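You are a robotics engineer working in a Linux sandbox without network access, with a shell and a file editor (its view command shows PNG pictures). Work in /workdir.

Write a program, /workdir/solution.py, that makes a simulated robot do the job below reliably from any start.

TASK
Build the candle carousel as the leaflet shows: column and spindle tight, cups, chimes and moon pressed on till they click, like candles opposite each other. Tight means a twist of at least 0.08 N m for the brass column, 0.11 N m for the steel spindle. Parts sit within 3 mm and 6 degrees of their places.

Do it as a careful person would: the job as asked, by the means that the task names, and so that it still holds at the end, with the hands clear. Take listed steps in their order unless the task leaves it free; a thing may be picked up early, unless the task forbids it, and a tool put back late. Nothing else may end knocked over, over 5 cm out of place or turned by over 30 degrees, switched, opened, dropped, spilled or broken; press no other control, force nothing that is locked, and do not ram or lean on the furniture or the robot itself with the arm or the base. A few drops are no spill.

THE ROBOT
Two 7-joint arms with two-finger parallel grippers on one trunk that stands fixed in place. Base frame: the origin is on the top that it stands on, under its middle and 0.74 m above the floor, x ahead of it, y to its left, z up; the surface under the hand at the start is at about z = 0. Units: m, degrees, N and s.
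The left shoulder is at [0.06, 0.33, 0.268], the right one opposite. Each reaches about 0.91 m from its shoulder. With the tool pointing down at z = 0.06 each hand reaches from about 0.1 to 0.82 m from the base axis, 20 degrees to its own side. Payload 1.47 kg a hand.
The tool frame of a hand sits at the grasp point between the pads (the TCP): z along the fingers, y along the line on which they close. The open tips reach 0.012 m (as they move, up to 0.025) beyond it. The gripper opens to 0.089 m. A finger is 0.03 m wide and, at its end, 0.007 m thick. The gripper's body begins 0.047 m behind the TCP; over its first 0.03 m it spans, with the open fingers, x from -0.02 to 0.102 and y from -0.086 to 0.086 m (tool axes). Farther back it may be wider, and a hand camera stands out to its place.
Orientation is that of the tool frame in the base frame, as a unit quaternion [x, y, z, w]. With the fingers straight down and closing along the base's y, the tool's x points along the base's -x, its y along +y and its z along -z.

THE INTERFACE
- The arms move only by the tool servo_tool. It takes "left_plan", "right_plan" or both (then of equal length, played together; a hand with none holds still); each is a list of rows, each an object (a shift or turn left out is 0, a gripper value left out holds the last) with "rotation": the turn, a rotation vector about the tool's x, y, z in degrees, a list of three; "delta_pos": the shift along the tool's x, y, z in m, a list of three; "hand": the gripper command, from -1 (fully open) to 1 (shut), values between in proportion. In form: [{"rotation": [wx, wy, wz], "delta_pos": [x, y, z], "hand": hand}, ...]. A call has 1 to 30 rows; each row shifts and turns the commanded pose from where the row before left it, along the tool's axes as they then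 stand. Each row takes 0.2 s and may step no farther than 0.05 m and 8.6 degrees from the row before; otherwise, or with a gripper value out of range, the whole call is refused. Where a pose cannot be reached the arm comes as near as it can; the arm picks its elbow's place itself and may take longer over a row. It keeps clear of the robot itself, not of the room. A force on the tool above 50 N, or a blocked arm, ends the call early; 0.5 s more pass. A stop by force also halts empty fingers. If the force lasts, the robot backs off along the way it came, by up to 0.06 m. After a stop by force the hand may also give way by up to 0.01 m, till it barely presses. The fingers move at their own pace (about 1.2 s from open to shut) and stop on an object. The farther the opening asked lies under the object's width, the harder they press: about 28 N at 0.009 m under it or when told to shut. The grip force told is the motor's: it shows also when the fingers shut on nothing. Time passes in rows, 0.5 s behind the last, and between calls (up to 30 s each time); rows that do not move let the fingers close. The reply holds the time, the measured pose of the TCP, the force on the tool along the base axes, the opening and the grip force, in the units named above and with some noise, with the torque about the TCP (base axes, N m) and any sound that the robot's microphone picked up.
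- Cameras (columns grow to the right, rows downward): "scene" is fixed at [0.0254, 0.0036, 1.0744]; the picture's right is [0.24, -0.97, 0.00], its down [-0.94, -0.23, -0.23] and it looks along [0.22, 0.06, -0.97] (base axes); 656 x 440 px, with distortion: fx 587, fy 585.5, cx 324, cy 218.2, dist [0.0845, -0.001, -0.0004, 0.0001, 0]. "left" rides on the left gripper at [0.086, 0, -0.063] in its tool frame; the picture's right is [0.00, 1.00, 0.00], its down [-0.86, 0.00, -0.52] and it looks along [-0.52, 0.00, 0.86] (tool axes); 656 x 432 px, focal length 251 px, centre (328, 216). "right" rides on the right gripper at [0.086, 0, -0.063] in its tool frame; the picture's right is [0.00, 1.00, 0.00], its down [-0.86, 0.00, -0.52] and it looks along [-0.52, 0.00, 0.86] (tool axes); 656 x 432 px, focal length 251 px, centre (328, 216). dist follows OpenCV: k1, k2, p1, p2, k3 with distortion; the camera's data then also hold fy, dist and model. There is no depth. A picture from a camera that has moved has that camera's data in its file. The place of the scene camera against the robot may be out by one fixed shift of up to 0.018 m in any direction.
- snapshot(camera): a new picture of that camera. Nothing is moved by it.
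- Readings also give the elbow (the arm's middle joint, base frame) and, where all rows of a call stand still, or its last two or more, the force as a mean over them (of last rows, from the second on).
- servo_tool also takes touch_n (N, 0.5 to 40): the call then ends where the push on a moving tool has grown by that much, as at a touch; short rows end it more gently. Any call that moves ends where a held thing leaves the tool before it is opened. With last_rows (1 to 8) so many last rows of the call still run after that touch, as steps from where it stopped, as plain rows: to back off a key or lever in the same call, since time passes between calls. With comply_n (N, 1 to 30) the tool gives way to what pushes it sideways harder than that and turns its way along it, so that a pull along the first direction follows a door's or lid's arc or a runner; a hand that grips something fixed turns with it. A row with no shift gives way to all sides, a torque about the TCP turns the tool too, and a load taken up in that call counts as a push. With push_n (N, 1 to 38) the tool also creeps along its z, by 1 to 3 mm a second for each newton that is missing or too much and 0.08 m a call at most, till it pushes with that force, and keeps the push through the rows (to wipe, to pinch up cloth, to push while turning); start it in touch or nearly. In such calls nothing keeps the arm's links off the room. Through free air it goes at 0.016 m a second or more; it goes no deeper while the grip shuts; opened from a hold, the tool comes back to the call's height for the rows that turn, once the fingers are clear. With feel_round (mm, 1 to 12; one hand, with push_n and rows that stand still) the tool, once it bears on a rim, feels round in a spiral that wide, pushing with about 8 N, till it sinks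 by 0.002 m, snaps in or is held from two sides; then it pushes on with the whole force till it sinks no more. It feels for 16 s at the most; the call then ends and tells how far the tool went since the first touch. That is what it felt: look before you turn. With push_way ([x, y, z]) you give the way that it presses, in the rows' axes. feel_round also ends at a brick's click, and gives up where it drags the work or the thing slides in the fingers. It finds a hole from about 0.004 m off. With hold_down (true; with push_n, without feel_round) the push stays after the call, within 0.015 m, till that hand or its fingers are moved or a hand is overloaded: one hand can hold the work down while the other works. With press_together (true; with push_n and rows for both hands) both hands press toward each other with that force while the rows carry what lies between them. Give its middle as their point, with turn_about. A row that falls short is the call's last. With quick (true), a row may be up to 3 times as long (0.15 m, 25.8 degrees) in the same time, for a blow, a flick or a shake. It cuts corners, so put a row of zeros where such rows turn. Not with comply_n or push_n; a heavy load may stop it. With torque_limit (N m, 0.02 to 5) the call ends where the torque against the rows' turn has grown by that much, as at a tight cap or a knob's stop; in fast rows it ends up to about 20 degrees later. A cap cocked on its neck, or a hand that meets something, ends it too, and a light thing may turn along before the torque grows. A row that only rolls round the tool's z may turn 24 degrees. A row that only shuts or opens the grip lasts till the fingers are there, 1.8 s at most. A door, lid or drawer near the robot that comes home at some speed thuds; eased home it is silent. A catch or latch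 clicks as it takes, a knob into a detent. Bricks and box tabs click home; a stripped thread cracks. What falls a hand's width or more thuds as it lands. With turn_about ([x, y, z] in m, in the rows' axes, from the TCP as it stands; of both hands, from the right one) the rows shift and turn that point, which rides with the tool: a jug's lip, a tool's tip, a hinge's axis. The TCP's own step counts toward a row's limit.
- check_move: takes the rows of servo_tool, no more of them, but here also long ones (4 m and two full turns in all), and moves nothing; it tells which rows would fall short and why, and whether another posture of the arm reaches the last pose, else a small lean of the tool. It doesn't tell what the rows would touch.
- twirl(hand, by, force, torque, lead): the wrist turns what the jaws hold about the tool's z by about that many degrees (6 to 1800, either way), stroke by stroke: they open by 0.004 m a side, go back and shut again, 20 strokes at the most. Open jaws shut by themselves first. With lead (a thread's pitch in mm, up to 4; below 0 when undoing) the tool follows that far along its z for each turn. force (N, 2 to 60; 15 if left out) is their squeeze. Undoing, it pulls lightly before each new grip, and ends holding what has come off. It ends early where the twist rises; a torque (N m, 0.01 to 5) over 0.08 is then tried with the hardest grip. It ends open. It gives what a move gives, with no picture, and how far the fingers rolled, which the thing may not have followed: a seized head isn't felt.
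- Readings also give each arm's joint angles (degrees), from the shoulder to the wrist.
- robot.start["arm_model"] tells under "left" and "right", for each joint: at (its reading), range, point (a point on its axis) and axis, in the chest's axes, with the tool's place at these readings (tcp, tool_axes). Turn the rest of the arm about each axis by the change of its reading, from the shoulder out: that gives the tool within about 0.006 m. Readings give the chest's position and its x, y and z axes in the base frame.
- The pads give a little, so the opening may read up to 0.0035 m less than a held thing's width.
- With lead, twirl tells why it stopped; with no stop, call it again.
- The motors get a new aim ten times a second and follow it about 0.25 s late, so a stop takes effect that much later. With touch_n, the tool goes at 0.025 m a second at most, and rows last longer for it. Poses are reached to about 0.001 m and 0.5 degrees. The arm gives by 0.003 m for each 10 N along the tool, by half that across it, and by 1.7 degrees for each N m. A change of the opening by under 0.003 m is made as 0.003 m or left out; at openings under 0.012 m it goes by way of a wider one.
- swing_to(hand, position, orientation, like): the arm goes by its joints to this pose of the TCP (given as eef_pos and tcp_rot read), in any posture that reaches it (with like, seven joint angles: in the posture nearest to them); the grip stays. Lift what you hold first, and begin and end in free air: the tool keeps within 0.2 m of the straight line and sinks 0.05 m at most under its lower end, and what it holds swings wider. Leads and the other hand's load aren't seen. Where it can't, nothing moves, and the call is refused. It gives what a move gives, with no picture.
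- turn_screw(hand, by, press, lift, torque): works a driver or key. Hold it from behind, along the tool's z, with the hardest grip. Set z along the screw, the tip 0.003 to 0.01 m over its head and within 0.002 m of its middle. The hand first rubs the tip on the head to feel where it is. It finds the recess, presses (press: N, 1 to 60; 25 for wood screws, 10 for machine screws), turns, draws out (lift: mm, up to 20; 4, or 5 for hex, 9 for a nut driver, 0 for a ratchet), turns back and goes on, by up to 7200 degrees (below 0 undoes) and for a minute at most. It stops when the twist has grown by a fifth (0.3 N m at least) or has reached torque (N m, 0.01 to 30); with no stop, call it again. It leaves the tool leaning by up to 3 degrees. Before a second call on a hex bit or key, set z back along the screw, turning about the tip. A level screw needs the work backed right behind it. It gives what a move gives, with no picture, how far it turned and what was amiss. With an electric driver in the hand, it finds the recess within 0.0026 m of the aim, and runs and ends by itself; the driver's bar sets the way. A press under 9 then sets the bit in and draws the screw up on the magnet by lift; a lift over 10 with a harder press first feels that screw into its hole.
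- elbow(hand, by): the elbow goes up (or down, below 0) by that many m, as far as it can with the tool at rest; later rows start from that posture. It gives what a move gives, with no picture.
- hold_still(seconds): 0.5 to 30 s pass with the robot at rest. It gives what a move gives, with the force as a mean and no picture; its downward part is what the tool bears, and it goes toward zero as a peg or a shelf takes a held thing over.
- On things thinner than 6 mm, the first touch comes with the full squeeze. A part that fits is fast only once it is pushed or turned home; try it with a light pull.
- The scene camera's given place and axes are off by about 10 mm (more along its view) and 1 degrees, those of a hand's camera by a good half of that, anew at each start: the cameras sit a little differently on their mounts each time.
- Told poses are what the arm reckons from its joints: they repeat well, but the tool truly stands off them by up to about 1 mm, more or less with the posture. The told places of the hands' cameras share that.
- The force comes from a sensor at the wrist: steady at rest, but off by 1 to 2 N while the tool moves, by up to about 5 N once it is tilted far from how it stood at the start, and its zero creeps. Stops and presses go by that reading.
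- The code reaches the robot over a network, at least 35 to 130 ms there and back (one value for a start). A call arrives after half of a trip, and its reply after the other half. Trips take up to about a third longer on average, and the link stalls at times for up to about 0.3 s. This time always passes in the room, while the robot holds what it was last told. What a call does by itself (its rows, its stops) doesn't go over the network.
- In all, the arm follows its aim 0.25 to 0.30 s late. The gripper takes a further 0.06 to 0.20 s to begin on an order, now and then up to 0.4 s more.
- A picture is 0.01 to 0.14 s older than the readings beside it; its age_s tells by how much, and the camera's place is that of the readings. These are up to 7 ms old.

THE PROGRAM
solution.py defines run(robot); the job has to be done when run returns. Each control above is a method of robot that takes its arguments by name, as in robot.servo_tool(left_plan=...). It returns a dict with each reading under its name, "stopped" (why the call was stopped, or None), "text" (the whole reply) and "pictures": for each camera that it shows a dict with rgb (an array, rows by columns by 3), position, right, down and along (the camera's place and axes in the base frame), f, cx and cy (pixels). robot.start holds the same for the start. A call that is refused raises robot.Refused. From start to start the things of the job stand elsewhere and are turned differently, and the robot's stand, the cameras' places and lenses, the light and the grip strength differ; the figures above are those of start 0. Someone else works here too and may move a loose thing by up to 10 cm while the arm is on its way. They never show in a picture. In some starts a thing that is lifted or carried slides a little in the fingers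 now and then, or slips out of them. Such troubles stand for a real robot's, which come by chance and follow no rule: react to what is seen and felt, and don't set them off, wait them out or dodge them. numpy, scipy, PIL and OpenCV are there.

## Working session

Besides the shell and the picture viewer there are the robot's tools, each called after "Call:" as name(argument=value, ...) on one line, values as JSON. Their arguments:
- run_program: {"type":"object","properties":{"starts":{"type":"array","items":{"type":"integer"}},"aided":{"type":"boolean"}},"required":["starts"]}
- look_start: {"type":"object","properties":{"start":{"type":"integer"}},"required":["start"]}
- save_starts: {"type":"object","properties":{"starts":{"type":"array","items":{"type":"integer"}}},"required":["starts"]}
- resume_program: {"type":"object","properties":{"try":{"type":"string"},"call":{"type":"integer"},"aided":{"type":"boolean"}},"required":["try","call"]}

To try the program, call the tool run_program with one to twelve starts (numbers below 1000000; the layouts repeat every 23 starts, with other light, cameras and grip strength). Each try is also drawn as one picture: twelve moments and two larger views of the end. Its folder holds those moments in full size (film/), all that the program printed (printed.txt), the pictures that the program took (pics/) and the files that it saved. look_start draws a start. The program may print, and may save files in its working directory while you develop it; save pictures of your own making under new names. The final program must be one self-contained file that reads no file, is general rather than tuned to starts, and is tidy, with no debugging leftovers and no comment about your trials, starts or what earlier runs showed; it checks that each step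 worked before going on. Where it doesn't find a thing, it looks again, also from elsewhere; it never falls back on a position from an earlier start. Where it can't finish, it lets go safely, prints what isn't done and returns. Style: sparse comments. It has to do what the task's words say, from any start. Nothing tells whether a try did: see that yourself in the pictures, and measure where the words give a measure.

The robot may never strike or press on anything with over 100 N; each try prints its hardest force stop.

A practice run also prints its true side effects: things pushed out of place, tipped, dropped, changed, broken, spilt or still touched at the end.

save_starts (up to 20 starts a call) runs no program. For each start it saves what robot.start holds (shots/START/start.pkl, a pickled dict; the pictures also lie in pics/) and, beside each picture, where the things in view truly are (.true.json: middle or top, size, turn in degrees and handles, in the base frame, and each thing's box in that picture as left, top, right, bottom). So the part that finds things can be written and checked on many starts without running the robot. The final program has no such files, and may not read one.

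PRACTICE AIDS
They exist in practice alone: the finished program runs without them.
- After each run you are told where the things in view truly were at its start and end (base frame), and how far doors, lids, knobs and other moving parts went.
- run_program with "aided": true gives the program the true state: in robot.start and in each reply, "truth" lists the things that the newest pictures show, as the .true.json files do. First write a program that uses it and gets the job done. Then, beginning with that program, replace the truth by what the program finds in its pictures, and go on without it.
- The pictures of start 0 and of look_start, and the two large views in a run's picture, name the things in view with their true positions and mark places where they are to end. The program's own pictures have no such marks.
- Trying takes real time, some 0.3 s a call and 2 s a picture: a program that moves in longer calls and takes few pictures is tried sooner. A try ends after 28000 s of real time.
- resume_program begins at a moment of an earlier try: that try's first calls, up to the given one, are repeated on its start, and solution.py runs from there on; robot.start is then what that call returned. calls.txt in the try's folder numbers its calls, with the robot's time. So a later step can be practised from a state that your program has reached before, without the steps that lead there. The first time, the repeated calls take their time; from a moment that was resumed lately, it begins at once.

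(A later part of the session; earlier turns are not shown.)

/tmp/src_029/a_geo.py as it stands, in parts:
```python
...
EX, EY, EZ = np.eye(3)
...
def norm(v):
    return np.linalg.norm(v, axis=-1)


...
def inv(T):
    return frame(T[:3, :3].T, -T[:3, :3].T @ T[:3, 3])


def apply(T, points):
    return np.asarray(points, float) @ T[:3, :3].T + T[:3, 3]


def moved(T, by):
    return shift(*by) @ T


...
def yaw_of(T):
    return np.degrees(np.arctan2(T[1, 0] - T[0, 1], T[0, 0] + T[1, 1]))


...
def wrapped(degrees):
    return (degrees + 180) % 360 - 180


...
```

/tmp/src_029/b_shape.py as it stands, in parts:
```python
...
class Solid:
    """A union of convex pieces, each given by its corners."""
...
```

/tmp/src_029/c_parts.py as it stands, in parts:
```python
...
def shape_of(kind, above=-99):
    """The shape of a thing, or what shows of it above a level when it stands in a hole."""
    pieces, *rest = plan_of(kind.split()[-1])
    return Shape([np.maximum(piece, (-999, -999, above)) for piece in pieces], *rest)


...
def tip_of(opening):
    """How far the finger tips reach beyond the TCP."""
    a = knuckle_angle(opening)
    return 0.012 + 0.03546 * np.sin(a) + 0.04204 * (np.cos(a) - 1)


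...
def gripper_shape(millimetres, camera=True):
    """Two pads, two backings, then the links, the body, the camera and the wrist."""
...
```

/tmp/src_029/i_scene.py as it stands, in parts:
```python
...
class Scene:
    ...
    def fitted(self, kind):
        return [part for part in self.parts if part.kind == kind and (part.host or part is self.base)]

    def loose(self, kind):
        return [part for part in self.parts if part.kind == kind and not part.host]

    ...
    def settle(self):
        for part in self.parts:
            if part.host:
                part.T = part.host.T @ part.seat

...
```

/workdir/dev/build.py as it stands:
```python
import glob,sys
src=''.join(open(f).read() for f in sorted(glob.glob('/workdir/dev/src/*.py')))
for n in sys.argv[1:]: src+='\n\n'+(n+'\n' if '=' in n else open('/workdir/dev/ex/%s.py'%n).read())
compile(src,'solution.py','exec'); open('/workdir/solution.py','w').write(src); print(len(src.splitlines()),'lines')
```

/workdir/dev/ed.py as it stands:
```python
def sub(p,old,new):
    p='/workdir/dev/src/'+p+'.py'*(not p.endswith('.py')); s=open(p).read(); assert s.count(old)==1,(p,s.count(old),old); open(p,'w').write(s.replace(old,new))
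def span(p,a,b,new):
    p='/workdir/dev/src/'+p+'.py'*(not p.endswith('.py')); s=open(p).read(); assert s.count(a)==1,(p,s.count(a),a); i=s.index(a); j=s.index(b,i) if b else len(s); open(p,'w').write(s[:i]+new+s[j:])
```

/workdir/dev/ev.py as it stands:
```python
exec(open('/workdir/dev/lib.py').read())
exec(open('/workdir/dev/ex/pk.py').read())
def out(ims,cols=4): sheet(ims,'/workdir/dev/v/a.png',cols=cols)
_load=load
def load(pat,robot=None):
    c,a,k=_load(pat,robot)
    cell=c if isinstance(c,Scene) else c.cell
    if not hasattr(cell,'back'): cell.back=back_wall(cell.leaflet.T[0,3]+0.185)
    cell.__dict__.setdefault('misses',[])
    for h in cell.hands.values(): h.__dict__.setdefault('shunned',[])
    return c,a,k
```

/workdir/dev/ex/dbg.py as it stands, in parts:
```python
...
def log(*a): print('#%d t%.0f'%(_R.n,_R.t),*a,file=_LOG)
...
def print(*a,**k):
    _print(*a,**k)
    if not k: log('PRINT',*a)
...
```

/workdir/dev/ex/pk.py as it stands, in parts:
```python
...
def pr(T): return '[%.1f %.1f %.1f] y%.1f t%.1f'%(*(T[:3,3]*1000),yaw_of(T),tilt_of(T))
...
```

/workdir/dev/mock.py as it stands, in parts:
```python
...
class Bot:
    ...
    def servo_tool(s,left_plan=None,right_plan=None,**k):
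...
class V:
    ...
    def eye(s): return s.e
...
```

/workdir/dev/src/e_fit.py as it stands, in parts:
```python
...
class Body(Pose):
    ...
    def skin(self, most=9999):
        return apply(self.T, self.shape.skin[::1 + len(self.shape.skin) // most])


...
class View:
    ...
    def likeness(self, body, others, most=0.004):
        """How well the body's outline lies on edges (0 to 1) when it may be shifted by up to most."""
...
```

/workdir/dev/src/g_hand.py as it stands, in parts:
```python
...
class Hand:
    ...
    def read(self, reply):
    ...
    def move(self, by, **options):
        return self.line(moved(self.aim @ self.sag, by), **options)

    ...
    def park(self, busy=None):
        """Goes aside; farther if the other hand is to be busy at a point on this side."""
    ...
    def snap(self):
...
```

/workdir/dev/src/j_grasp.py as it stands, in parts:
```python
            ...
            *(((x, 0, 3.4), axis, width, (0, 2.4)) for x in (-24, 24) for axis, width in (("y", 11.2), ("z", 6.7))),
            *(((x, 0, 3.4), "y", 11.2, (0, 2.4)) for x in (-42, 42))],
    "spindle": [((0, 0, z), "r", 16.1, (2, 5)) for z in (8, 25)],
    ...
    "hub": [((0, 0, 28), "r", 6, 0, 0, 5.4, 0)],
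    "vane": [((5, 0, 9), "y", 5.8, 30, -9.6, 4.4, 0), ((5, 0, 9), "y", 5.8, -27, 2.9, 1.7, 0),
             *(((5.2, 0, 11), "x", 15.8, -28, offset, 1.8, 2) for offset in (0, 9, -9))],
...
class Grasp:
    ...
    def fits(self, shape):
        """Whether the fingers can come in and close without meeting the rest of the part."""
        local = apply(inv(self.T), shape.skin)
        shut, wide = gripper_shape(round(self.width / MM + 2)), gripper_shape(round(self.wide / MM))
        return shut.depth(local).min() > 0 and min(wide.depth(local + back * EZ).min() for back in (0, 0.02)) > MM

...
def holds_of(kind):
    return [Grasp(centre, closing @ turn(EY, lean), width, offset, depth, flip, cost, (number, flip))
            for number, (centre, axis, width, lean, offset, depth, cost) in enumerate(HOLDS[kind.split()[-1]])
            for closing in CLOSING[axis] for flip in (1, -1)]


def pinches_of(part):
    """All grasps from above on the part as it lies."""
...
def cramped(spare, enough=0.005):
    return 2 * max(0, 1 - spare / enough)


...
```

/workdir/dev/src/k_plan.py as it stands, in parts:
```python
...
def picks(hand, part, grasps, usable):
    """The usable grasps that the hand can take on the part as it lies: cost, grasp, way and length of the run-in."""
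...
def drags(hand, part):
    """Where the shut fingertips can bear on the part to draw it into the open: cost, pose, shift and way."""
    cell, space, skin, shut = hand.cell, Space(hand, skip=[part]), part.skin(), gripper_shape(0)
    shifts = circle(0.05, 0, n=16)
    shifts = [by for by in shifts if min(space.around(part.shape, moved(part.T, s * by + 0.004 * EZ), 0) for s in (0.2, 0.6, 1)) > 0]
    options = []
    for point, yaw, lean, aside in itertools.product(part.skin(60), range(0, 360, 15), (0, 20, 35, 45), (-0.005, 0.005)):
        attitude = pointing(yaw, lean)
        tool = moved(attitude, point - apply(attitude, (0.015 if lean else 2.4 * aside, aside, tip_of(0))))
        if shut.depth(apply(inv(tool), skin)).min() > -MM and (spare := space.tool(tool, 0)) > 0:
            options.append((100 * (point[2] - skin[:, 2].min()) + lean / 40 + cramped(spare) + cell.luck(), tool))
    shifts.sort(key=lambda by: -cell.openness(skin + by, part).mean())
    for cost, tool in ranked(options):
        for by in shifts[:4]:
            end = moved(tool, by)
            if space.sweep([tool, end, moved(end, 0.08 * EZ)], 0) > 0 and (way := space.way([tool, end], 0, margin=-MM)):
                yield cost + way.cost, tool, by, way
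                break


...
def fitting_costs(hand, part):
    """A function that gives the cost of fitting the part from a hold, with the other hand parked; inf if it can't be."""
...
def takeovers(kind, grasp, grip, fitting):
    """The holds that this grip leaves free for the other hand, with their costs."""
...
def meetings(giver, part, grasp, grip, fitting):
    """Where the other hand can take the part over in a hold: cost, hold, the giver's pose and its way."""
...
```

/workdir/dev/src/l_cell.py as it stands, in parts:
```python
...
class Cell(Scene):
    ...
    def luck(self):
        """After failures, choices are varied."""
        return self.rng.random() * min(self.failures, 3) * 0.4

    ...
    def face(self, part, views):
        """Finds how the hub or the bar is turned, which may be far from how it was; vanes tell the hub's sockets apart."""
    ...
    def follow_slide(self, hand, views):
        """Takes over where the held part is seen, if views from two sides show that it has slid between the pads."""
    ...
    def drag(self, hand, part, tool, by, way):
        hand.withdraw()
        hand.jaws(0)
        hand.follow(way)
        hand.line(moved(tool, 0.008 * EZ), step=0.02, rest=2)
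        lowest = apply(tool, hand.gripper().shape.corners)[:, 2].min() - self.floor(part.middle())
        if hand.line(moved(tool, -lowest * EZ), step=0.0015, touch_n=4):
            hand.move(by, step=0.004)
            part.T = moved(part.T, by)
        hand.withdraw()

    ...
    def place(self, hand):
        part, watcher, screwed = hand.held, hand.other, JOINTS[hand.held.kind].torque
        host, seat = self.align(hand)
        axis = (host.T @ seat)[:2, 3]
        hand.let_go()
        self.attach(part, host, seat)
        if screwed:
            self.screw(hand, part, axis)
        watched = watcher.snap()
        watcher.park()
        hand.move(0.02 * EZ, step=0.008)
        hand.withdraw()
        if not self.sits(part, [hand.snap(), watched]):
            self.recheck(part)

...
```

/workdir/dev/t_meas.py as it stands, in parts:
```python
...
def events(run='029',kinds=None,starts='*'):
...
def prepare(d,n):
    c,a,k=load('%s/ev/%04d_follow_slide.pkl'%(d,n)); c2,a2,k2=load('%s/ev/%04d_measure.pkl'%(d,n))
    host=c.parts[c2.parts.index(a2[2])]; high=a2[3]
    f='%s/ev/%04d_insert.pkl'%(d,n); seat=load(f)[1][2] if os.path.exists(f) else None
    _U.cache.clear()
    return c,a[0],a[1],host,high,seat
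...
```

```bash
cd /workdir; sed -n '/^#158 t309 < inspect/,/^#184 t369 < fetch/p' runs/029_start5/log.txt | cut -c1-200; cat > /tmp/w.py <<'E'
exec(open('/workdir/dev/ev.py').read())
c,a,k=load('029_start5/ev/0146_fetch.pkl')
bar=c.loose('bar')[0]
ims=[cv2.imread(f) for f in sorted(glob.glob('/workdir/runs/029_start5/raw/01[4-7]*.png'))][:6]
out(ims,3)
print(pr(bar.T), bar.T[:3,:3].round(2), [pr(b.T) for b in c.boards])
E
python3 /tmp/w.py
```

```text
#158 t309 < inspect 2 views m0.71 -> [204.3 -278.2 6.6] y86.0 t89.9 m0.58 moved [0.2 -1.5 0.6 | 0.1 0.1 179.8] TRUE d[-0.5  0.3 -2.4] y86.0 t90 
#159 t311   . servo r [ 198.7 -275.9  141.6] F [ 0.1 -0.3 -0.2] Mz -0.02 o 88.7 
#160 t315   . swing r [ 520.4 -360.5  420.2] F [ 0.3 -0.2 -0.1] Mz 0.00 o 88.7 q [ -2   0  -2  86   0  95 146] off 2
#160 t315 > drag right bar
#161 t321   . servo r [ 520.4 -360.4  420.1] F [ 0.2 -0.1 -0.2] Mz 0.00 o 0.0 
#162 t323   . swing r [562.1 -72.1 485.4] F [0. 0. 0.] Mz 0.01 o 0.0 q [ 44 -18 -17 122  79  20 111] off 0
#163 t326   . swing r [ 177.4 -229.8  149.4] F [ 0.3 -0.1 -0.2] Mz 0.01 o 0.0 q [ 88 -34 -31 157 159 -54  74] off 3
#164 t328   . servo r [ 177.7 -229.4   40.7] F [-0.2 -0.3 -0.7] Mz 0.00 o 0.0 
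#165 t331   . servo r [ 177.8 -229.2   24.6] F [ 0.2 -0.1 -0.3] Mz 0.00 o 0.0 
#166 t332   . servo r [ 177.9 -230.3  149.2] F [-0.1 -0.1 -0.5] Mz 0.00 o 0.0 
#166 t332 < fetch None cpu 4.6
#166 t332 > fetch bar
#166 t332 > inspect bar
#167 t334   . swing r [ 224.  -301.   149.4] F [-0.1 -0.2  0.1] Mz 0.00 o 0.0 q [ 65 -34 -38 156 156 -55  87] off 2
#168 t335   . servo r [ 224.  -301.4  108.1] F [-0.4 -0.1 -0.1] Mz 0.00 o 0.0 
#169 t335   . snap right
#170 t336   . servo r [ 223.7 -300.9  150.1] F [ 0.1 -0.5 -0.1] Mz 0.00 o 0.0 
#171 t339   . swing r [414.1 -40.1 306.2] F [ 0.5 -0.4  0.2] Mz 0.08 o 0.0 q [ 48 -29 -12 149  74  23  35] off 2
#172 t341   . swing r [ 216.  -246.3  224.5] F [-0.6 -0.2 -0.3] Mz 0.03 o 0.0 q [ 34 -25   8 143  -9 100 -18] off 1
#173 t342   . swing r [ 216.4 -245.7  154.2] F [-0.4 -0.5  0. ] Mz 0.00 o 0.0 q [ 34 -18   9 150  -9  86 -15] off 1
#174 t343   . servo r [ 216.  -245.9  107.6] F [-0.4 -0.7 -0.3] Mz -0.01 o 0.0 
#175 t343   . snap right
#175 t343 < inspect 2 views m0.58 -> [204.4 -281.0 6.7] y-92.7 t89.5 m0.56 moved [-2.8 -0.1 -0.3 | 1.4 0.7 -179.6] TRUE d[-0.4 -0.6 -2.2] y87.0 t90 
#176 t345   . servo r [ 215.8 -246.3  153.4] F [-0.6  0.1 -0.7] Mz 0.04 o 0.0 
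#177 t349   . swing r [ 520.4 -360.5  420.2] F [-0.2 -0.4 -0.3] Mz -0.01 o 0.0 q [ -1   0  -3  86   0  95 146] off 3
#177 t349 > drag right bar
#178 t354   . servo r [ 520.3 -360.3  420.1] F [-0.4 -0.3 -0.2] Mz 0.00 o 0.0 
#179 t357   . swing r [580.3 -86.3 481.7] F [ 0.3 -0.5 -0.2] Mz 0.09 o 0.0 q [ 42 -16 -18 120  79  21  26] off 2
#180 t360   . swing r [ 196.2 -225.2  149.8] F [ 0.3 -0.6 -0.1] Mz 0.00 o 0.0 q [ 91 -32 -37 154 157 -54 -93] off 1
#181 t363   . servo r [ 196.3 -225.4   44.7] F [-0.2 -0.3 -0.6] Mz 0.00 o 0.0 
#182 t365   . servo r [ 197.  -224.9   36.1] F [ 0.3 -0.4  0.3] Mz 0.00 o 0.0  !! stopped in row 8 (right hand): TOUCH; 
#183 t368   . servo r [ 160.8 -189.9   35.8] F [-0.7 -0.8 -0.4] Mz 0.00 o 0.0 
#184 t369   . servo r [ 161.4 -189.6  149.8] F [ 0.1  0.1 -0.3] Mz -0.01 o 0.0 
#184 t369 < fetch None cpu 4.8
[204.9 -278.1 8.1] y-93.9 t90.0 [[-0.06  0.   -1.  ]
 [-1.   -0.    0.06]
 [-0.    1.    0.  ]] ['[360.2 190.9 -0.7] y-0.0 t0.0', '[360.1 -358.2 -0.7] y0.0 t0.0']
```

View /workdir/dev/v/a.png

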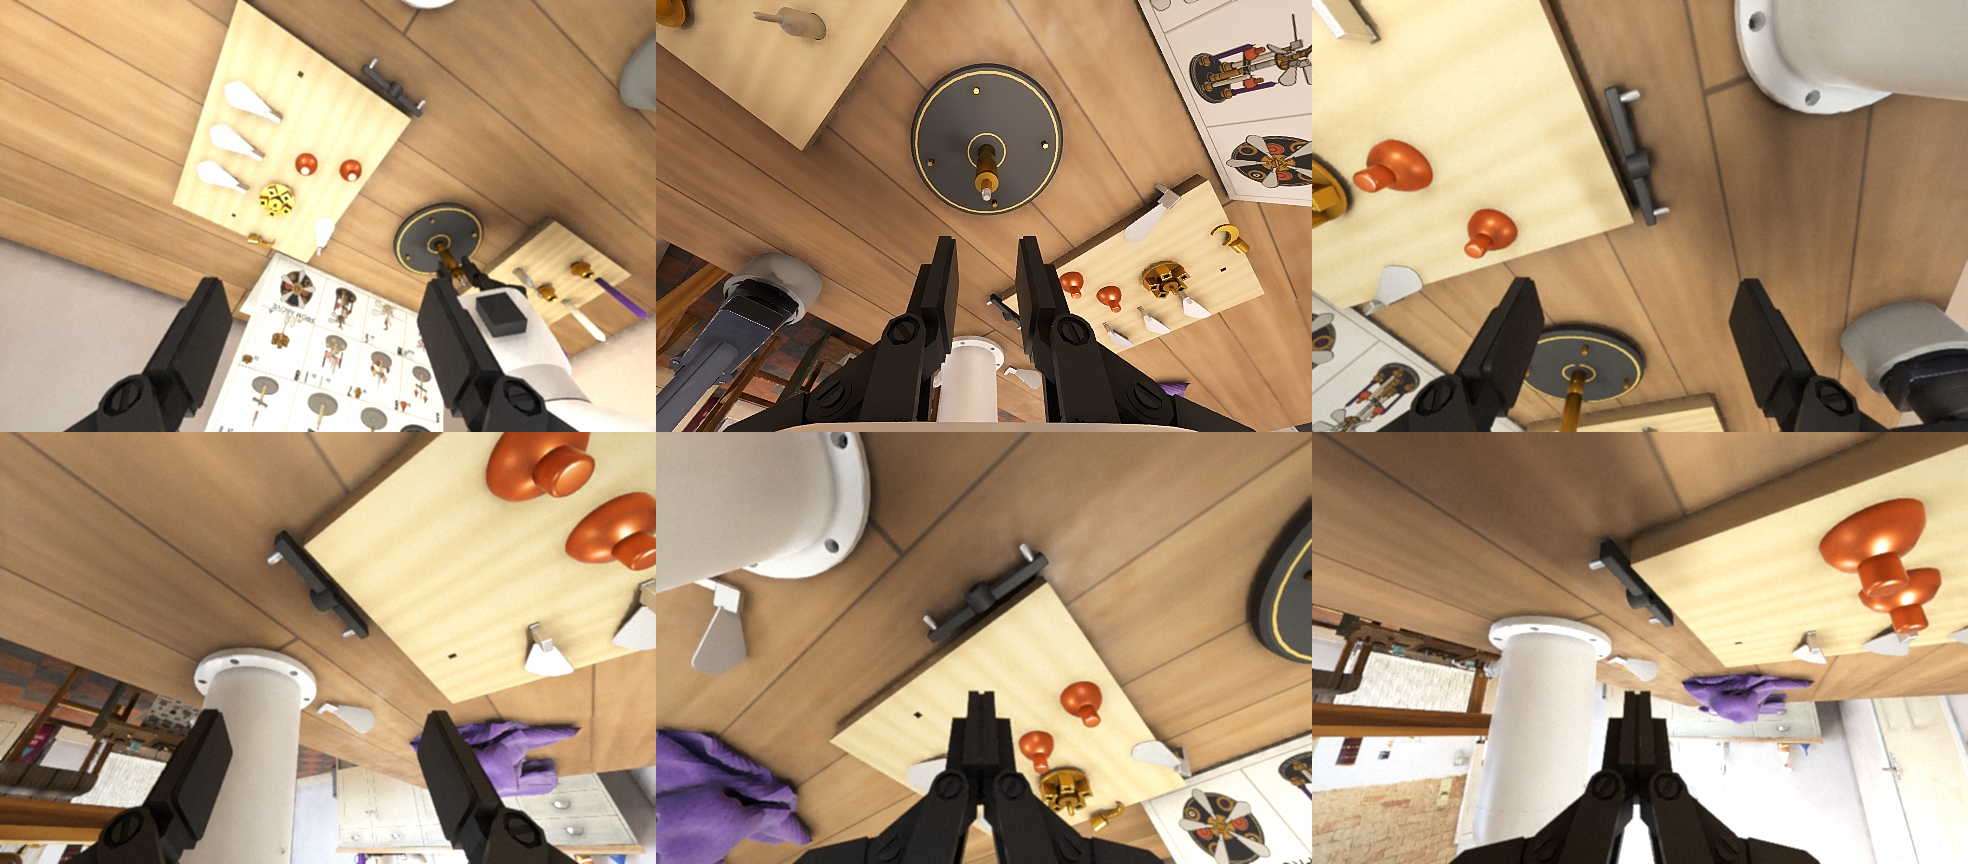

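```bash
cd /workdir; cat > /tmp/e.py <<'E'
exec(open('/workdir/dev/ed.py').read())
sub('j_grasp','''            *(((x, 0, 3.4), "y", 11.2, (0, 2.4)) for x in (-42, 42))],''','''            *(((x, 0, z), axis, width, (0, 2.4)) for x in (-41, 41)
              for z, axis, width in ((3.4, "y", 11.2), (13, "x", 4.8), (8.85, "z", 17.7)))],''')
sub('l_cell','''            hand.move(by, step=0.004)
            part.T = moved(part.T, by)''','''            hand.move(by, step=0.004, push_n=3, push_way=(-tool[2, :3]).tolist())
            part.T, hand.aim = moved(part.T, by), hand.T''')
sub('k_plan','''            options.append((100 * (point[2] - skin[:, 2].min()) + lean / 40 + cramped(spare) + cell.luck(), tool))''','''            options.append((40 * (point[2] + norm((point - skin.mean(0))[:2])) + lean / 40 + cramped(spare) + cell.luck(), tool))''')
E
python3 /tmp/e.py; cat > /tmp/w.py <<'E'
exec(open('/workdir/dev/ev.py').read())
c,a,k=load('029_start5/ev/0166_fetch.pkl')
part=c.loose('bar')[0]; hand=c.hands['right']; kind='bar'
t=time.time()
for cost,g,way,run in itertools.islice(picks(hand,part,pinches_of(part),lambda g:g.fits(part.shape)),6): print('%.1f'%cost,g.centre*1000,g.width,pr(part.T@g.T),run)
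print(time.time()-t)
fitting=fitting_costs(hand.other,part)
for cost,g,way,run in itertools.islice(picks(hand,part,pinches_of(part),lambda g:g.fits(part.shape) and any(takeovers(kind,g,inv(g.T),fitting))),6): 
    m=next(meetings(hand,part,g,inv(g.T),fitting),None); print('ind %.1f'%cost,g.centre*1000,g.width,m and m[0])
print(time.time()-t)
for cost,tool,by,way in itertools.islice(drags(hand,part),3): print('drag %.1f'%cost,pr(tool),by*1000)
print(time.time()-t)
E
python3 /tmp/w.py
```

```text
2.9 [41.  0. 13.] 0.0048 [182.9 -235.9 29.0] y-162.1 t179.6 0.03
3.0 [41.  0. 13.] 0.0048 [183.0 -235.9 31.4] y-162.1 t179.6 0.03
4.0 [41.  0. 13.] 0.0048 [182.9 -235.9 29.0] y17.9 t179.6 0.03
4.2 [41.  0. 13.] 0.0048 [183.0 -235.9 31.4] y17.9 t179.6 0.03
5.7 [41.  0. 13.] 0.0048 [177.0 -235.5 27.8] y-0.7 t165.1 0.03
0.7319161891937256
ind 2.9 [41.  0. 13.] 0.0048 6.657852836465934
ind 3.0 [41.  0. 13.] 0.0048 6.651510173609647
ind 4.0 [41.  0. 13.] 0.0048 6.24469919766525
ind 4.2 [41.  0. 13.] 0.0048 6.241858906783043
ind 5.7 [41.  0. 13.] 0.0048 6.933534119176791
2.4067537784576416
drag 4.8 [188.8 -272.3 39.3] y0.0 t180.0 [-19.13  46.19   0.  ]
drag 4.6 [186.2 -278.5 39.3] y0.0 t180.0 [-19.13  46.19   0.  ]
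drag 5.5 [186.2 -281.9 39.3] y0.0 t180.0 [-35.36  35.36   0.  ]
6.19939661026001
```

```bash
cd /workdir; grep -B22 -A22 'found no way aside' runs/029_start9/log.txt | cut -c1-200 | head -70; for s in 12 16; do grep -B14 -A3 'TROUBLE the fingers closed' runs/029_start$s/log.txt | cut -c1-200 | head -24; done
```

```text
#646 t1009   . snap left
#646 t1009 > follow_slide left
#646 t1009 < follow_slide 2 views slid [0.1 -0.1 -0.3 | -0.1 -0.1 0.0] 
#646 t1009 > measure left cup
#646 t1009 < measure 0.84 slid [-1.2 -0.4 -1.6 | -0.5 0.3 0.0] host [262.1 32.8 13.3] y36.1 t0.3 0.80 
#646 t1009 > insert left cup
#647 t1011   . servo l [261.5  32.9 142.6] F [ 0.2 -0.4  0.3] Mz 0.00 o 12.9 
#648 t1012   . servo l [261.7  32.8 138.9] F [ 0.  -0.1  0.3] Mz 0.01 o 12.9  !! stopped in row 5 (left hand): TOUCH; 
#649 t1013   . servo l [261.7  32.7 142.2] F [0.3 0.2 0.1] Mz 0.00 o 12.9 
#650 t1014   . servo l [262.3  33.5 142. ] F [ 0.4 -0.2  0.2] Mz 0.01 o 12.9 
#651 t1016   . servo l [262.   33.2 138.9] F [-0.3 -0.1  0.4] Mz 0.01 o 12.9  !! stopped in row 4 (left hand): TOUCH; 
#652 t1017   . servo l [262.2  33.5 142.1] F [ 0.3  0.2 -0.1] Mz 0.00 o 12.9 
#653 t1018   . servo l [261.5  33.8 142. ] F [0.5 0.  0.1] Mz 0.00 o 12.9 
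#654 t1021   . servo l [261.1  33.4 125.1] F [0.  0.2 1. ] Mz 0.01 o 12.9  !! stopped in row 14 (left hand): TOUCH; 
#654 t1021 < insert True left [-0.1  0.3  0. ] 
#655 t1022   . servo l [261.1  33.5 125.1] F [0.2 0.1 0.5] Mz 0.01 o 20.7 
#656 t1022   . snap right
#657 t1023   . servo r [261.9 -61.9 174.7] F [-0.8 -0.6  0. ] Mz -0.13 o 20.7 
#657 t1023 travel right False cpu 7.6
#657 t1023 travel right False cpu 8.9
#657 t1023 travel right False cpu 8.1
#657 t1023 travel right False cpu 10.0
#657 t1023 < place TROUBLE the right hand found no way aside
#657 t1023 PRINT Trouble: the right hand found no way aside.
#657 t1023 > recover
#658 t1055   . servo l [261.   33.7 286.9] F [ 0.3 -0.1  0. ] Mz 0.01 o 20.7 
#659 t1061   . swing l [300.2 320.4 299.9] F [ 0.1 -0.2  0.1] Mz 0.01 o 20.7 q [ -5 -48   5 144   4  85 148] off 1
#660 t1063   . swing r [ 299.7 -320.5  300. ] F [ 0.  -0.1 -0.1] Mz 0.00 o 20.7 q [ -6 -49   5 144   4  85 148] off 1
#660 t1063 > search
#660 t1063 < search [] 
#660 t1063 > fetch purple candle
#660 t1063 > inspect purple candle
#661 t1065   . swing l [422.3 342.2 150.3] F [-0.2  0.   0.3] Mz 0.00 o 20.7 q [ -3 -14   1 145   0  49 137] off 1
#662 t1066   . servo l [422.5 341.4 141.9] F [0.4 0.1 0.5] Mz 0.00 o 20.7 
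#663 t1066   . snap left
#664 t1067   . servo l [422.1 342.3 149.9] F [ 0.2 -0.1 -0.2] Mz 0.00 o 20.7 
#665 t1070   . swing l [371.8 345.  154.7] F [-1.  -1.2 -0.7] Mz 0.01 o 20.7 q [ 44  -7  -5 156 115 -45 135] off 6
#666 t1071   . servo l [371.7 345.3 143.6] F [-0.8 -1.4  0. ] Mz 0.03 o 20.7 
#667 t1071   . snap left
#667 t1071 < inspect 2 views m0.84 -> [394.0 366.4 4.3] y-95.8 t0.2 m0.79 moved [-0.9 -0.4 2.0 | 0.1 0.3 0.0] TRUE d[-0.8  0.4  7. ] y-90.0 t0 
#667 t1071 > pick left purple candle
#668 t1072   . servo l [371.6 345.3 154.3] F [-0.6 -1.3 -0.2] Mz 0.05 o 20.7 
#669 t1073   . servo l [371.6 345.3 154.2] F [-0.7 -1.4 -0.2] Mz 0.06 o 23.5 
#670 t1076   . swing l [517.4 224.2 217.5] F [ 1.4 -1.2  0.1] Mz 0.04 o 23.5 q [ 28 -16 -11 151  53   7  28] off 3
#671 t1079   . swing l [394.7 366.8 208.2] F [ 0.4 -0.2  0.3] Mz 0.00 o 23.5 q [  7 -25 -13 144  -6  61 -82] off 1
#672 t1080   . servo l [394.6 366.8 131.7] F [0. 0. 0.] Mz 0.01 o 23.5 
#1036 t1571   . snap right
#1037 t1572   . servo l [299.9 320.2 299.2] F [-0.7 -0.1 -0.6] Mz 0.03 o 15.6 
#1038 t1576   . swing l [ 291.8 -160.6  245. ] F [ 0.1 -0.7 -0.5] Mz 0.02 o 15.6 q [ 51  -3  10 128  32  29   9] off 10
#1039 t1577   . servo l [ 292.  -160.3  244.9] F [ 0.1 -0.7 -0.4] Mz 0.02 o 15.6 
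#1040 t1577   . snap left
#1040 t1577 > follow_slide right
#1040 t1577 < follow_slide 2 views slid [0.2 0.4 0.4 | 0.2 0.2 -0.0] cpu 3.0
#1041 t1581   . servo l [ 291.5 -177.1  221.7] F [ 0.  -1.  -0.3] Mz 0.03 o 15.6 
#1042 t1581   . snap left
#1042 t1581 > approach left vane
#1043 t1582   . servo l [ 291.2 -176.8  221.5] F [ 0.  -1.1 -0.9] Mz 0.05 o 15.6 
#1044 t1584   . servo l [ 292.1 -188.6  203.4] F [ 0.  -0.7 -0.2] Mz 0.04 o 15.6 
#1045 t1585   . servo l [ 293.  -187.4  202.1] F [ 0.9  0.8 -0.6] Mz 0.13 o 8.0 
#1046 t1586   . servo l [ 291.9 -188.7  203.6] F [ 0.2 -0.4 -0.9] Mz 0.06 o 16.4 
#1046 t1586 < approach TROUBLE the fingers closed to 8 mm, not on the vane
#1046 t1586 < hand_over TROUBLE the fingers closed to 8 mm, not on the vane
#1046 t1586 < fetch TROUBLE the fingers closed to 8 mm, not on the vane
#1046 t1586 PRINT Trouble: the fingers closed to 8 mm, not on the vane.
#1046 t1586 > recover
#1047 t1587   . servo l [ 292.1 -177.1  221.8] F [-0.1 -1.2 -0.5] Mz 0.04 o 16.4 
#1097 t1668   . servo r [ 339.7 -227.5  178. ] F [-0.2 -0.1  0.4] Mz -0.02 o 1.6 
#1098 t1668   . snap right
#1099 t1672   . swing l [ 291.9 -159.4  195.3] F [-0.1 -0.9  1.3] Mz -0.01 o 14.0 q [ 84   2 -21 131  42  23  -1] off 12
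#1100 t1673   . servo l [ 292.  -159.1  195.4] F [-0.1 -0.9  1.4] Mz -0.01 o 14.0 
#1101 t1673   . snap left
#1101 t1673 > follow_slide right
#1101 t1673 < follow_slide 2 views slid [0.4 0.2 0.2 | -0.2 0.0 0.1] 
#1102 t1674   . servo l [ 293.7 -172.   172.8] F [ 0.1 -0.6  1.2] Mz -0.03 o 14.0 
#1103 t1674   . snap left
#1103 t1674 > approach left vane
#1104 t1675   . servo l [ 293.4 -171.8  176.1] F [-0.3 -0.9  1. ] Mz 0.00 o 14.0 
#1105 t1677   . servo l [ 293.9 -182.9  156.3] F [ 0.1 -0.7  0.9] Mz -0.02 o 14.0 
#1106 t1678   . servo l [ 294.1 -182.5  155.8] F [0.4 0.1 1.2] Mz 0.15 o 8.0 
#1107 t1679   . servo l [ 294.1 -182.6  157. ] F [ 0.1 -0.3  0.8] Mz -0.01 o 15.6 
#1107 t1679 < approach TROUBLE the fingers closed to 8 mm, not on the vane
#1107 t1679 < hand_over TROUBLE the fingers closed to 8 mm, not on the vane
#1107 t1679 < fetch TROUBLE the fingers closed to 8 mm, not on the vane
#1107 t1679 PRINT Trouble: the fingers closed to 8 mm, not on the vane.
#1107 t1679 > recover
#1108 t1680   . servo l [ 293.9 -170.8  175.9] F [-0.2 -0.6  1.1] Mz -0.01 o 15.6 
```

```bash
cd /workdir; cat > /tmp/w.py <<'E'
exec(open('/workdir/dev/ev.py').read())
sh=shape_of('vane'); blade=Solid([sh.pieces[2]*1000],0.5); head=Solid([sh.pieces[1]*1000],0.5)
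for g in holds_of('vane')[:4:2]:
    G=gripper_shape(6)
    loc=apply(inv(g.T),blade.skin); loc=loc[abs(loc[:,1])>0.0031]
    tip=tip_of(0.0058)
    print(g.family,'blade gap x %.1f z %.1f'%(1000*np.maximum(abs(loc[:,0])-0.0151,loc[:,2]-tip).min(),0), 'pad corners in part', (apply(g.T,[(-0.015,0,tip),(0.015,0,tip)])*1000).round(1).tolist())
for r,n in (('029_start12',1043),('029_start16',1104)):
    L=open('/workdir/runs/%s/log.txt'%r).read().split('\n')
    f=sorted(glob.glob('/workdir/runs/%s/ev/*follow_slide.pkl'%r)); f=[x for x in f if int(x.split('/')[-1][:4])<n][-1]
    print(f)
ims=[cv2.imread('/workdir/runs/029_start12/raw/%04d.png'%n) for n in (1036,1040,1042)]+[cv2.imread('/workdir/runs/029_start16/raw/%04d.png'%n) for n in (1098,1101,1103)]
out(ims,3)
E
python3 /tmp/w.py; grep -h 'sits True' runs/029_start*/log.txt | head -0; for s in 2 6 7 8 9 10 11 12 15 16; do grep -A3 '> approach .* vane' runs/029_start$s/log.txt | grep -o 'Mz [-0-9.]* o [0-9]\.[0-9]' | awk '{printf "%s/%s ",$4,$2}'; echo; done
```

```text
(0, 1) blade gap x 0.6 z 0.0 pad corners in part [[7.5, 0.0, 2.5], [-18.5, 0.0, 17.5]]
(1, 1) blade gap x 1.1 z 0.0 pad corners in part [[21.7, 0.0, 15.6], [-5.0, 0.0, 2.0]]
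/workdir/runs/029_start12/ev/1040_follow_slide.pkl
/workdir/runs/029_start16/ev/1101_follow_slide.pkl
6.1/-0.01 1.7/-0.13 6.1/0.08 6.3/-0.03 6.1/0.03 6.1/0.02 6.1/0.04 1.7/-0.03 6.1/0.00 
6.4/-0.01 1.6/-0.04 6.0/0.03 6.0/-0.03 6.0/0.02 6.0/-0.06 
6.0/-0.04 1.7/-0.01 6.0/-0.08 6.0/0.00 6.0/0.01 6.0/0.03 
6.1/0.02 6.1/0.07 6.1/0.08 6.1/-0.01 1.5/-0.02 6.1/0.49 
6.1/-0.05 6.1/-0.01 6.1/-0.01 6.1/-0.06 6.1/-0.04 
6.0/0.03 6.0/0.03 1.6/-0.01 6.0/-0.07 
6.1/0.11 6.1/0.12 6.1/0.10 6.1/0.04 
6.0/0.02 6.0/-0.04 6.0/0.03 1.6/0.01 8.0/0.13 1.6/0.00 6.0/0.04 
6.0/0.01 6.0/-0.01 6.0/0.00 6.0/0.01 1.5/0.05 6.0/0.01 
1.6/0.02 6.0/0.14 6.0/0.00 6.0/0.05 1.6/0.04 8.0/0.15 1.6/0.02 6.0/0.07 6.0/-0.01 6.0/0.02 1.6/-0.04 6.0/0.00 
```

View /workdir/dev/v/a.png

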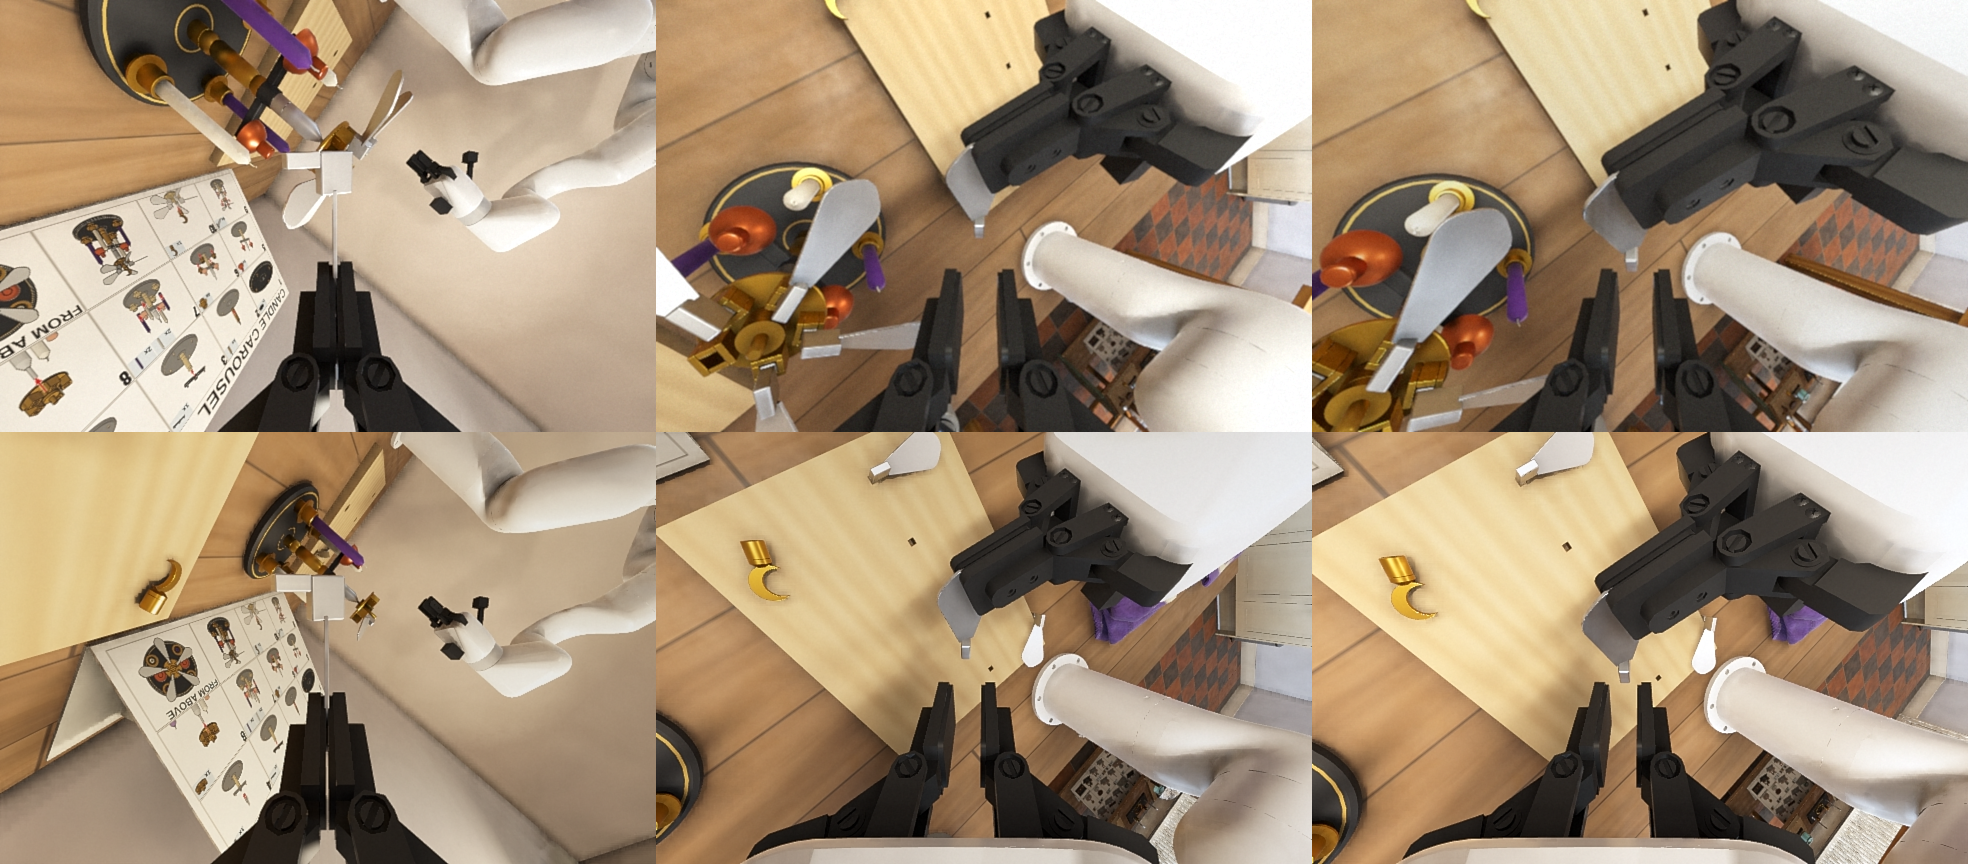

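```bash
cd /workdir; cat > /tmp/e.py <<'E'
exec(open('/workdir/dev/ed.py').read())
sub('j_grasp','5.8, 30, -9.6, 4.4, 0), ((5, 0, 9), "y", 5.8, -27, 2.9, 1.7, 0),','5.8, 30, -10.6, 4.4, 0), ((5, 0, 9), "y", 5.8, -27, 2.9, 1.2, 0),')
sub('l_cell','''        watched = watcher.snap()
        watcher.park()
        hand.move(0.02 * EZ, step=0.008)
''','''        hand.move(0.02 * EZ, step=0.008)
        watched = watcher.snap()
        watcher.park()
''')
E
python3 /tmp/e.py; cat dev/mock.sh; bash dev/mock.sh "[0,1]" "[13,20]" 2>&1 | tail -20 | cut -c1-200
```

```text
export OMP_NUM_THREADS=1; cd /workdir; (timeout 540 python3 -u dev/mock.py "${1:-[0,1,2,3,4,6,7]}" > /tmp/a.txt 2>&1 & timeout 540 python3 -u dev/mock.py "${2:-[10,13,14,16,17,19,20,22]}" > /tmp/b.txt 2>&1; wait); cat /tmp/a.txt /tmp/b.txt | grep -v '^GAVE' | uniq -c | sed -e 's/chi\/r chi\/r cup\/l cup\/l cup\/l cup\/l pur\/l pur\/l whi\/l whi\/l/../; s/survey\[9, 8\] col\/l roll... //; s/spi\/l roll... //' | cut -c1-260
      1          ~~~~~~~^^
      1   File "/workdir/dev/src/l_cell.py", line 584, in build
      1     if self.advance():
      1        ~~~~~~~~~~~~^^
      1   File "/workdir/dev/src/l_cell.py", line 576, in advance
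      1     self.place(holder)
      1     ~~~~~~~~~~^^^^^^^^
      1   File "/workdir/dev/src/l_cell.py", line 517, in place
      1     host, seat = self.align(hand)
      1                  ~~~~~~~~~~^^^^^^
      1   File "/workdir/dev/src/l_cell.py", line 505, in align
      1     self.face(host, [watched])
      1     ~~~~~~~~~^^^^^^^^^^^^^^^^^
      1   File "/workdir/dev/src/l_cell.py", line 188, in face
      1     part.T = part.T @ turn(EZ, max(range(-widest, widest + 1, 4), key=outline))
      1                                ~~~^^^^^^^^^^^^^^^^^^^^^^^^^^^^^^^^^^^^^^^^^^^^
      1   File "/workdir/dev/src/l_cell.py", line 179, in outline
      1     return np.mean([view.likeness(turned, others + carried(yaw)) for view in views]) - abs(yaw) / 1400
      1                     ^^^^^^^^^^^^^
      1 AttributeError: 'V' object has no attribute 'likeness'
```

```bash
cd /workdir; cat dev/mock.py; cat /tmp/smoke.py
```

```text
exec(open('/workdir/dev/lib.py').read())
class Refused(Exception): pass
class Bot:
    Refused=Refused
    def __init__(s,k):
        s.start=pickle.load(open('/workdir/shots/%d/start.pkl'%k,'rb')); s.t=0; s.n=0
        s.arm={h:Arm(s.start['arm_model'][h],shift(*s.start['chest position'])) for h in HANDS}
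        s.q={h:np.array(s.start[h+'_joint angles'],float) for h in HANDS}; s.o={h:WIDE for h in HANDS}; s.aim={h:s.arm[h].pose(s.q[h])[0] for h in HANDS}; s.width=0
    def reply(s):
        r={'stopped':None,'text':''}; s.n+=1
        for h in HANDS:
            T=s.arm[h].pose(s.q[h])[0]
            r.update({h+'_joint angles':s.q[h],h+'_opening':s.o[h],h+'_tcp_rot':Rotation.from_matrix(T[:3,:3]).as_quat(),h+'_eef_pos':T[:3,3],h+'_moment':np.zeros(3),h+'_contact_force':np.zeros(3)})
        return r
    def swing_to(s,hand,position,like,orientation):
        s.t+=0.8+np.abs(s.q[hand]-like).max()/45; s.q[hand]=np.array(like); s.aim[hand]=s.arm[hand].pose(s.q[hand])[0]; return s.reply()
    def snapshot(s,camera): s.t+=0.8; return s.reply()
    def servo_tool(s,left_plan=None,right_plan=None,**k):
        h='left' if left_plan else 'right'; s.t+=0.5
        for row in left_plan or right_plan:
            s.t+=0.2
            if 'hand' in row: s.o[h]=max((1-row['hand'])/2*WIDE,s.width if row['hand']==1 else 0); s.t+=1
            s.aim[h]=s.aim[h]@twist(np.r_[row.get('delta_pos',[0,0,0]),np.radians(row.get('rotation',[0,0,0]))])
            q,ok=s.arm[h].solve(s.aim[h],s.q[h][None]); s.q[h]=q[0]
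            if not ok[0] or s.arm[h].room(q[0])<0: print('   !! unreachable',h,q[0])
        return s.reply()
class V:
    def __init__(s,h): s.e=apply(h.T,h.camera[:3,3]); s.error=Pose(); s.screens=[]
    def eye(s): return s.e
def _snap(h): h.cell.call('snapshot',camera=h.name); return V(h)
Hand.snap=_snap
fit=lambda *a,**k:None
rating=lambda *a,**k:(0.8,1)
_close=Hand.close_on
def close_on(h,part,g): h.cell.robot.width=g.width; _close(h,part,g)
Hand.close_on=close_on
VERB=len(sys.argv)>2
class M(Cell):
    def survey(s):
        parts,boards,leaf,wall=pickle.load(open('/workdir/dev/v/det%d.pkl'%s.k,'rb'))
        if VERB or 1:
            n=[len(list(s.scan(h,SURVEY,0.27))) for h in (s.hands['right'],s.hands['left'])]; s.out=['survey%s'%n]
        s.wall=side_wall(wall-0.012); s.leaflet=easel(leaf,213); s.back=back_wall(leaf[0,3]+0.185); s.clutter=[]
        s.boards=[Body(Solid([block((-145, 145), (-120, 120), (0, 18))], 12),T) for T in boards]
        s.parts=[Part(k,T) for k,T in parts]; s.base=s.parts[0]
        if s.k==13: s.parts=[p for p in s.parts if p.T[1,3]>-0.5]
        for kind in s.missing():
            if kind=='spindle': s.parts.append(Part(kind,moved(s.loose('column')[0].T,(0.065,0,0))))
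            elif kind=='vane': s.parts.append(Part(kind,upright((0.018,-0.204,0.003),40)@turn(EX,90)))
            else: s.parts.append(Part(kind,upright((0.407,0.434,0.004) if s.k==16 else (0.465,0.216,0.004))))
    def inspect(s,part):
        views=s.look_round(part.skin(24),0.12+part.shape.radius,2,[part])
        if len(views)<2: s.out.append('views%d'%len(views))
        return part,views
    def look(s,hand,*a,**k):
        v=super().look(hand,*a,**k)
        if v is None and s.base: s.out.append('nolook(%s)'%hand.name[0])
        return v
    def hand_over(s,g):
        super().hand_over(g); s.out.append('HO%s'%(g.other.held.T[:3,3]*100).round().astype(int))
        if VERB: print('   handover',g.other.held.T[:3,3],g.grasp.centre,g.other.grasp.family)
        return g.other
    def insert(s,hand,host,seat,offsets):
        hand.line(host.T@seat@inv(hand.grip)); sp=Space(hand,[hand.held]).tool(hand.T,hand.grasp.loose)
        s.out.append('%s/%s'%(hand.held.kind[:3],hand.name[0])+(str(hand.grasp.family[0]) if hand.held.kind in('vane','bar') else '')+('(%.1f)'%(sp*1000) if sp<0.001 else ''))
        if VERB: print(hand.held.kind,hand.name,hand.grasp.family,'q',hand.q.round(),'spare %.1f'%(sp*1000),'t %.0f cpu %.0f'%(s.robot.t,time.process_time()))
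        return True
    def bites(s,hand,axis):
        hand.zero=np.array([0,0,5.]); return super().bites(hand,axis)
    def screw(s,hand,part,axis):
        hand.roll(hand.free_roll(-1)); a=hand.free_roll(1); s.out.append('roll%.0f'%a); hand.roll(a)
    def drag(s,hand,part,tool,by,way):
        super().drag(hand,part,tool,by,way); part.T=moved(part.T,by); s.out.append('DRAG(%s %s tilt %.0f)'%(hand.name[0],(by*1000).round(),tilt_of(tool@inv(DOWN))))
    def set_down(s,hand):
        p=hand.held; super().set_down(hand); p.T=moved(p.T,-hovering(p.shape,p.T[None],s.floor)[0]*EZ); s.out.append('DOWN(%s tilt %.0f)'%((p.middle()*100).round(),tilt_of(p.T)))
for k in eval(sys.argv[1]):
    c=M(Bot(k)); c.k=k; t=time.process_time()
    try: c.build()
    except Trouble as e: print('GAVE UP',e)
    print(k,' '.join(c.out),'| t %.0f calls %d cpu %.0f'%(c.robot.t,c.robot.n,time.process_time()-t))
import pickle,sys,os
os.makedirs('/tmp/smk',exist_ok=True); os.chdir('/tmp/smk')
exec(open('/workdir/solution.py').read())
class Refused(Exception): pass
class B:
    Refused=Refused
    start=pickle.load(open('/workdir/shots/2/start.pkl','rb'))
    def snapshot(s,camera): return dict(s.start)
    def servo_tool(s,**k): raise KeyError('end')
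    swing_to=servo_tool
run(B())
```

```bash
cd /workdir; python3 - <<'E'
s=open('dev/mock.py').read()
s=s.replace("    def eye(s): return s.e\n","    def eye(s): return s.e\n    def likeness(s,*a): return 0.5\n").replace("def servo_tool(s,left_plan=None,right_plan=None,**k):","def servo_tool(s,left_plan=None,right_plan=None,**k):")
open('dev/mock.py','w').write(s)
E
bash dev/mock.sh "[0,1,4]" "[13,20]" 2>&1 | tail -20 | cut -c1-260
cat > /tmp/w.py <<'E'
exec(open('/workdir/dev/t_meas.py').read())
def fixz(c,host):
    dz=-c.base.T[2,3]; c.base.T=moved(c.base.T,dz*EZ)
    for p in c.fitted('hub'): p.seat=moved(p.seat,0.0007*EZ)
    c.settle()
R=[]
for d,n,kind,i,last,final in events('029',['vane','moon'],'*'):
    c,h,V,host,high,seat=prepare(d,n)
    if len(V)<2: continue
    fixz(c,host); y=yaw_of(host.seat); t=time.time(); c.face(host,V[1:]); R.append(wrapped(yaw_of(host.seat)-y))
    if abs(R[-1])>20: print(d[-7:],n,len(c.fitted('vane')),round(R[-1]),'%.1fs'%(time.time()-t))
print(np.round(R))
E
python3 /tmp/w.py
```

```text
      1 0 bar/r0 .. hub/r HO[ 38 -21  13] van/l0 van/r1 van/r0(0.4) van/r1(0.3) DOWN([ 28. -24.   3.] tilt 89) HO[ 37 -21  14] van/l1(0.3) HO[ 29 -21  11] moo/l | t 1299 calls 792 cpu 30
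      1 1 bar/r0 .. hub/r van/r1 van/r0 van/r1(0.3) van/r0(0.4) DRAG(r [ -0. -50.   0.] tilt 0) HO[ 38 -21  13] van/l0(0.4) HO[ 37 -22  12] moo/l | t 1212 calls 760 cpu 30
      1 4 bar/r3 .. hub/r van/r0 HO[ 38 -21  13] van/l0 van/r0(0.4) van/r0(0.4) van/r1(0.3) HO[ 37 -22  12] moo/l | t 1213 calls 752 cpu 30
      1 13 HO[ 38 -21  13] bar/l2 .. hub/r van/r0 van/r1 van/r0(0.4) van/r0(0.4) HO[ 38 -21  18] van/l0(0.4) HO[ 37 -22  16] moo/l | t 1197 calls 754 cpu 32
      1 20 DOWN([20. -8.  1.] tilt 0) bar/r0 .. hub/r van/r2 HO[ 29 -20  19] van/l1 van/r0(0.4) van/r0(0.4) HO[ 38 -21  26] van/l0(0.4) HO[ 37 -22  24] moo/l | t 1318 calls 815 cpu 37
start11 907 4 -73 0.3s
start11 926 4 -86 0.3s
start16 1045 1 162 0.1s
_start8 1069 4 -145 0.3s
[   0.   -2.    0.   -1.    0.    1.    0.   -0.    1.   -0.    0.    1.  -73.  -86.   -2.    1.    1.    0.    1.    0.    7.    2.   -2.   -0.   -2.   -1.    0.    1.    0.    2.    3.  162.   -0.
    5.    0.   -0.    1.    1.   -2.   -1.    3.    7.   16.   -0.    0.    1.    0.    1.    0.   -0.   -1.   -1.    1.    1.   -1.    0.   -0.   -0.    6.   12.   -1.   -0.   -4.   -3.    8.   -0.
   -0.  -13.   -1.    1.   -1.   -2.   -0.    4. -145.   -2.   -1.    0.   -1.    1.    1.   -1.   -0.]
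```

```bash
cd /workdir; python3 dev/build.py pk dbg "CAP=4500" "MOST=12"; python3 /tmp/smoke.py; cp -r dev/src /tmp/src_030
```

```text
2529 lines
ERR KeyError('end') [('travel', 1090), ('<genexpr>', 1090), ('glide', 1068), ('swing', 1053), ('call', 1802), ('servo_tool', 9)]
end: unfitted 20 calls 2 t 0 wall 1 cpu 1
```

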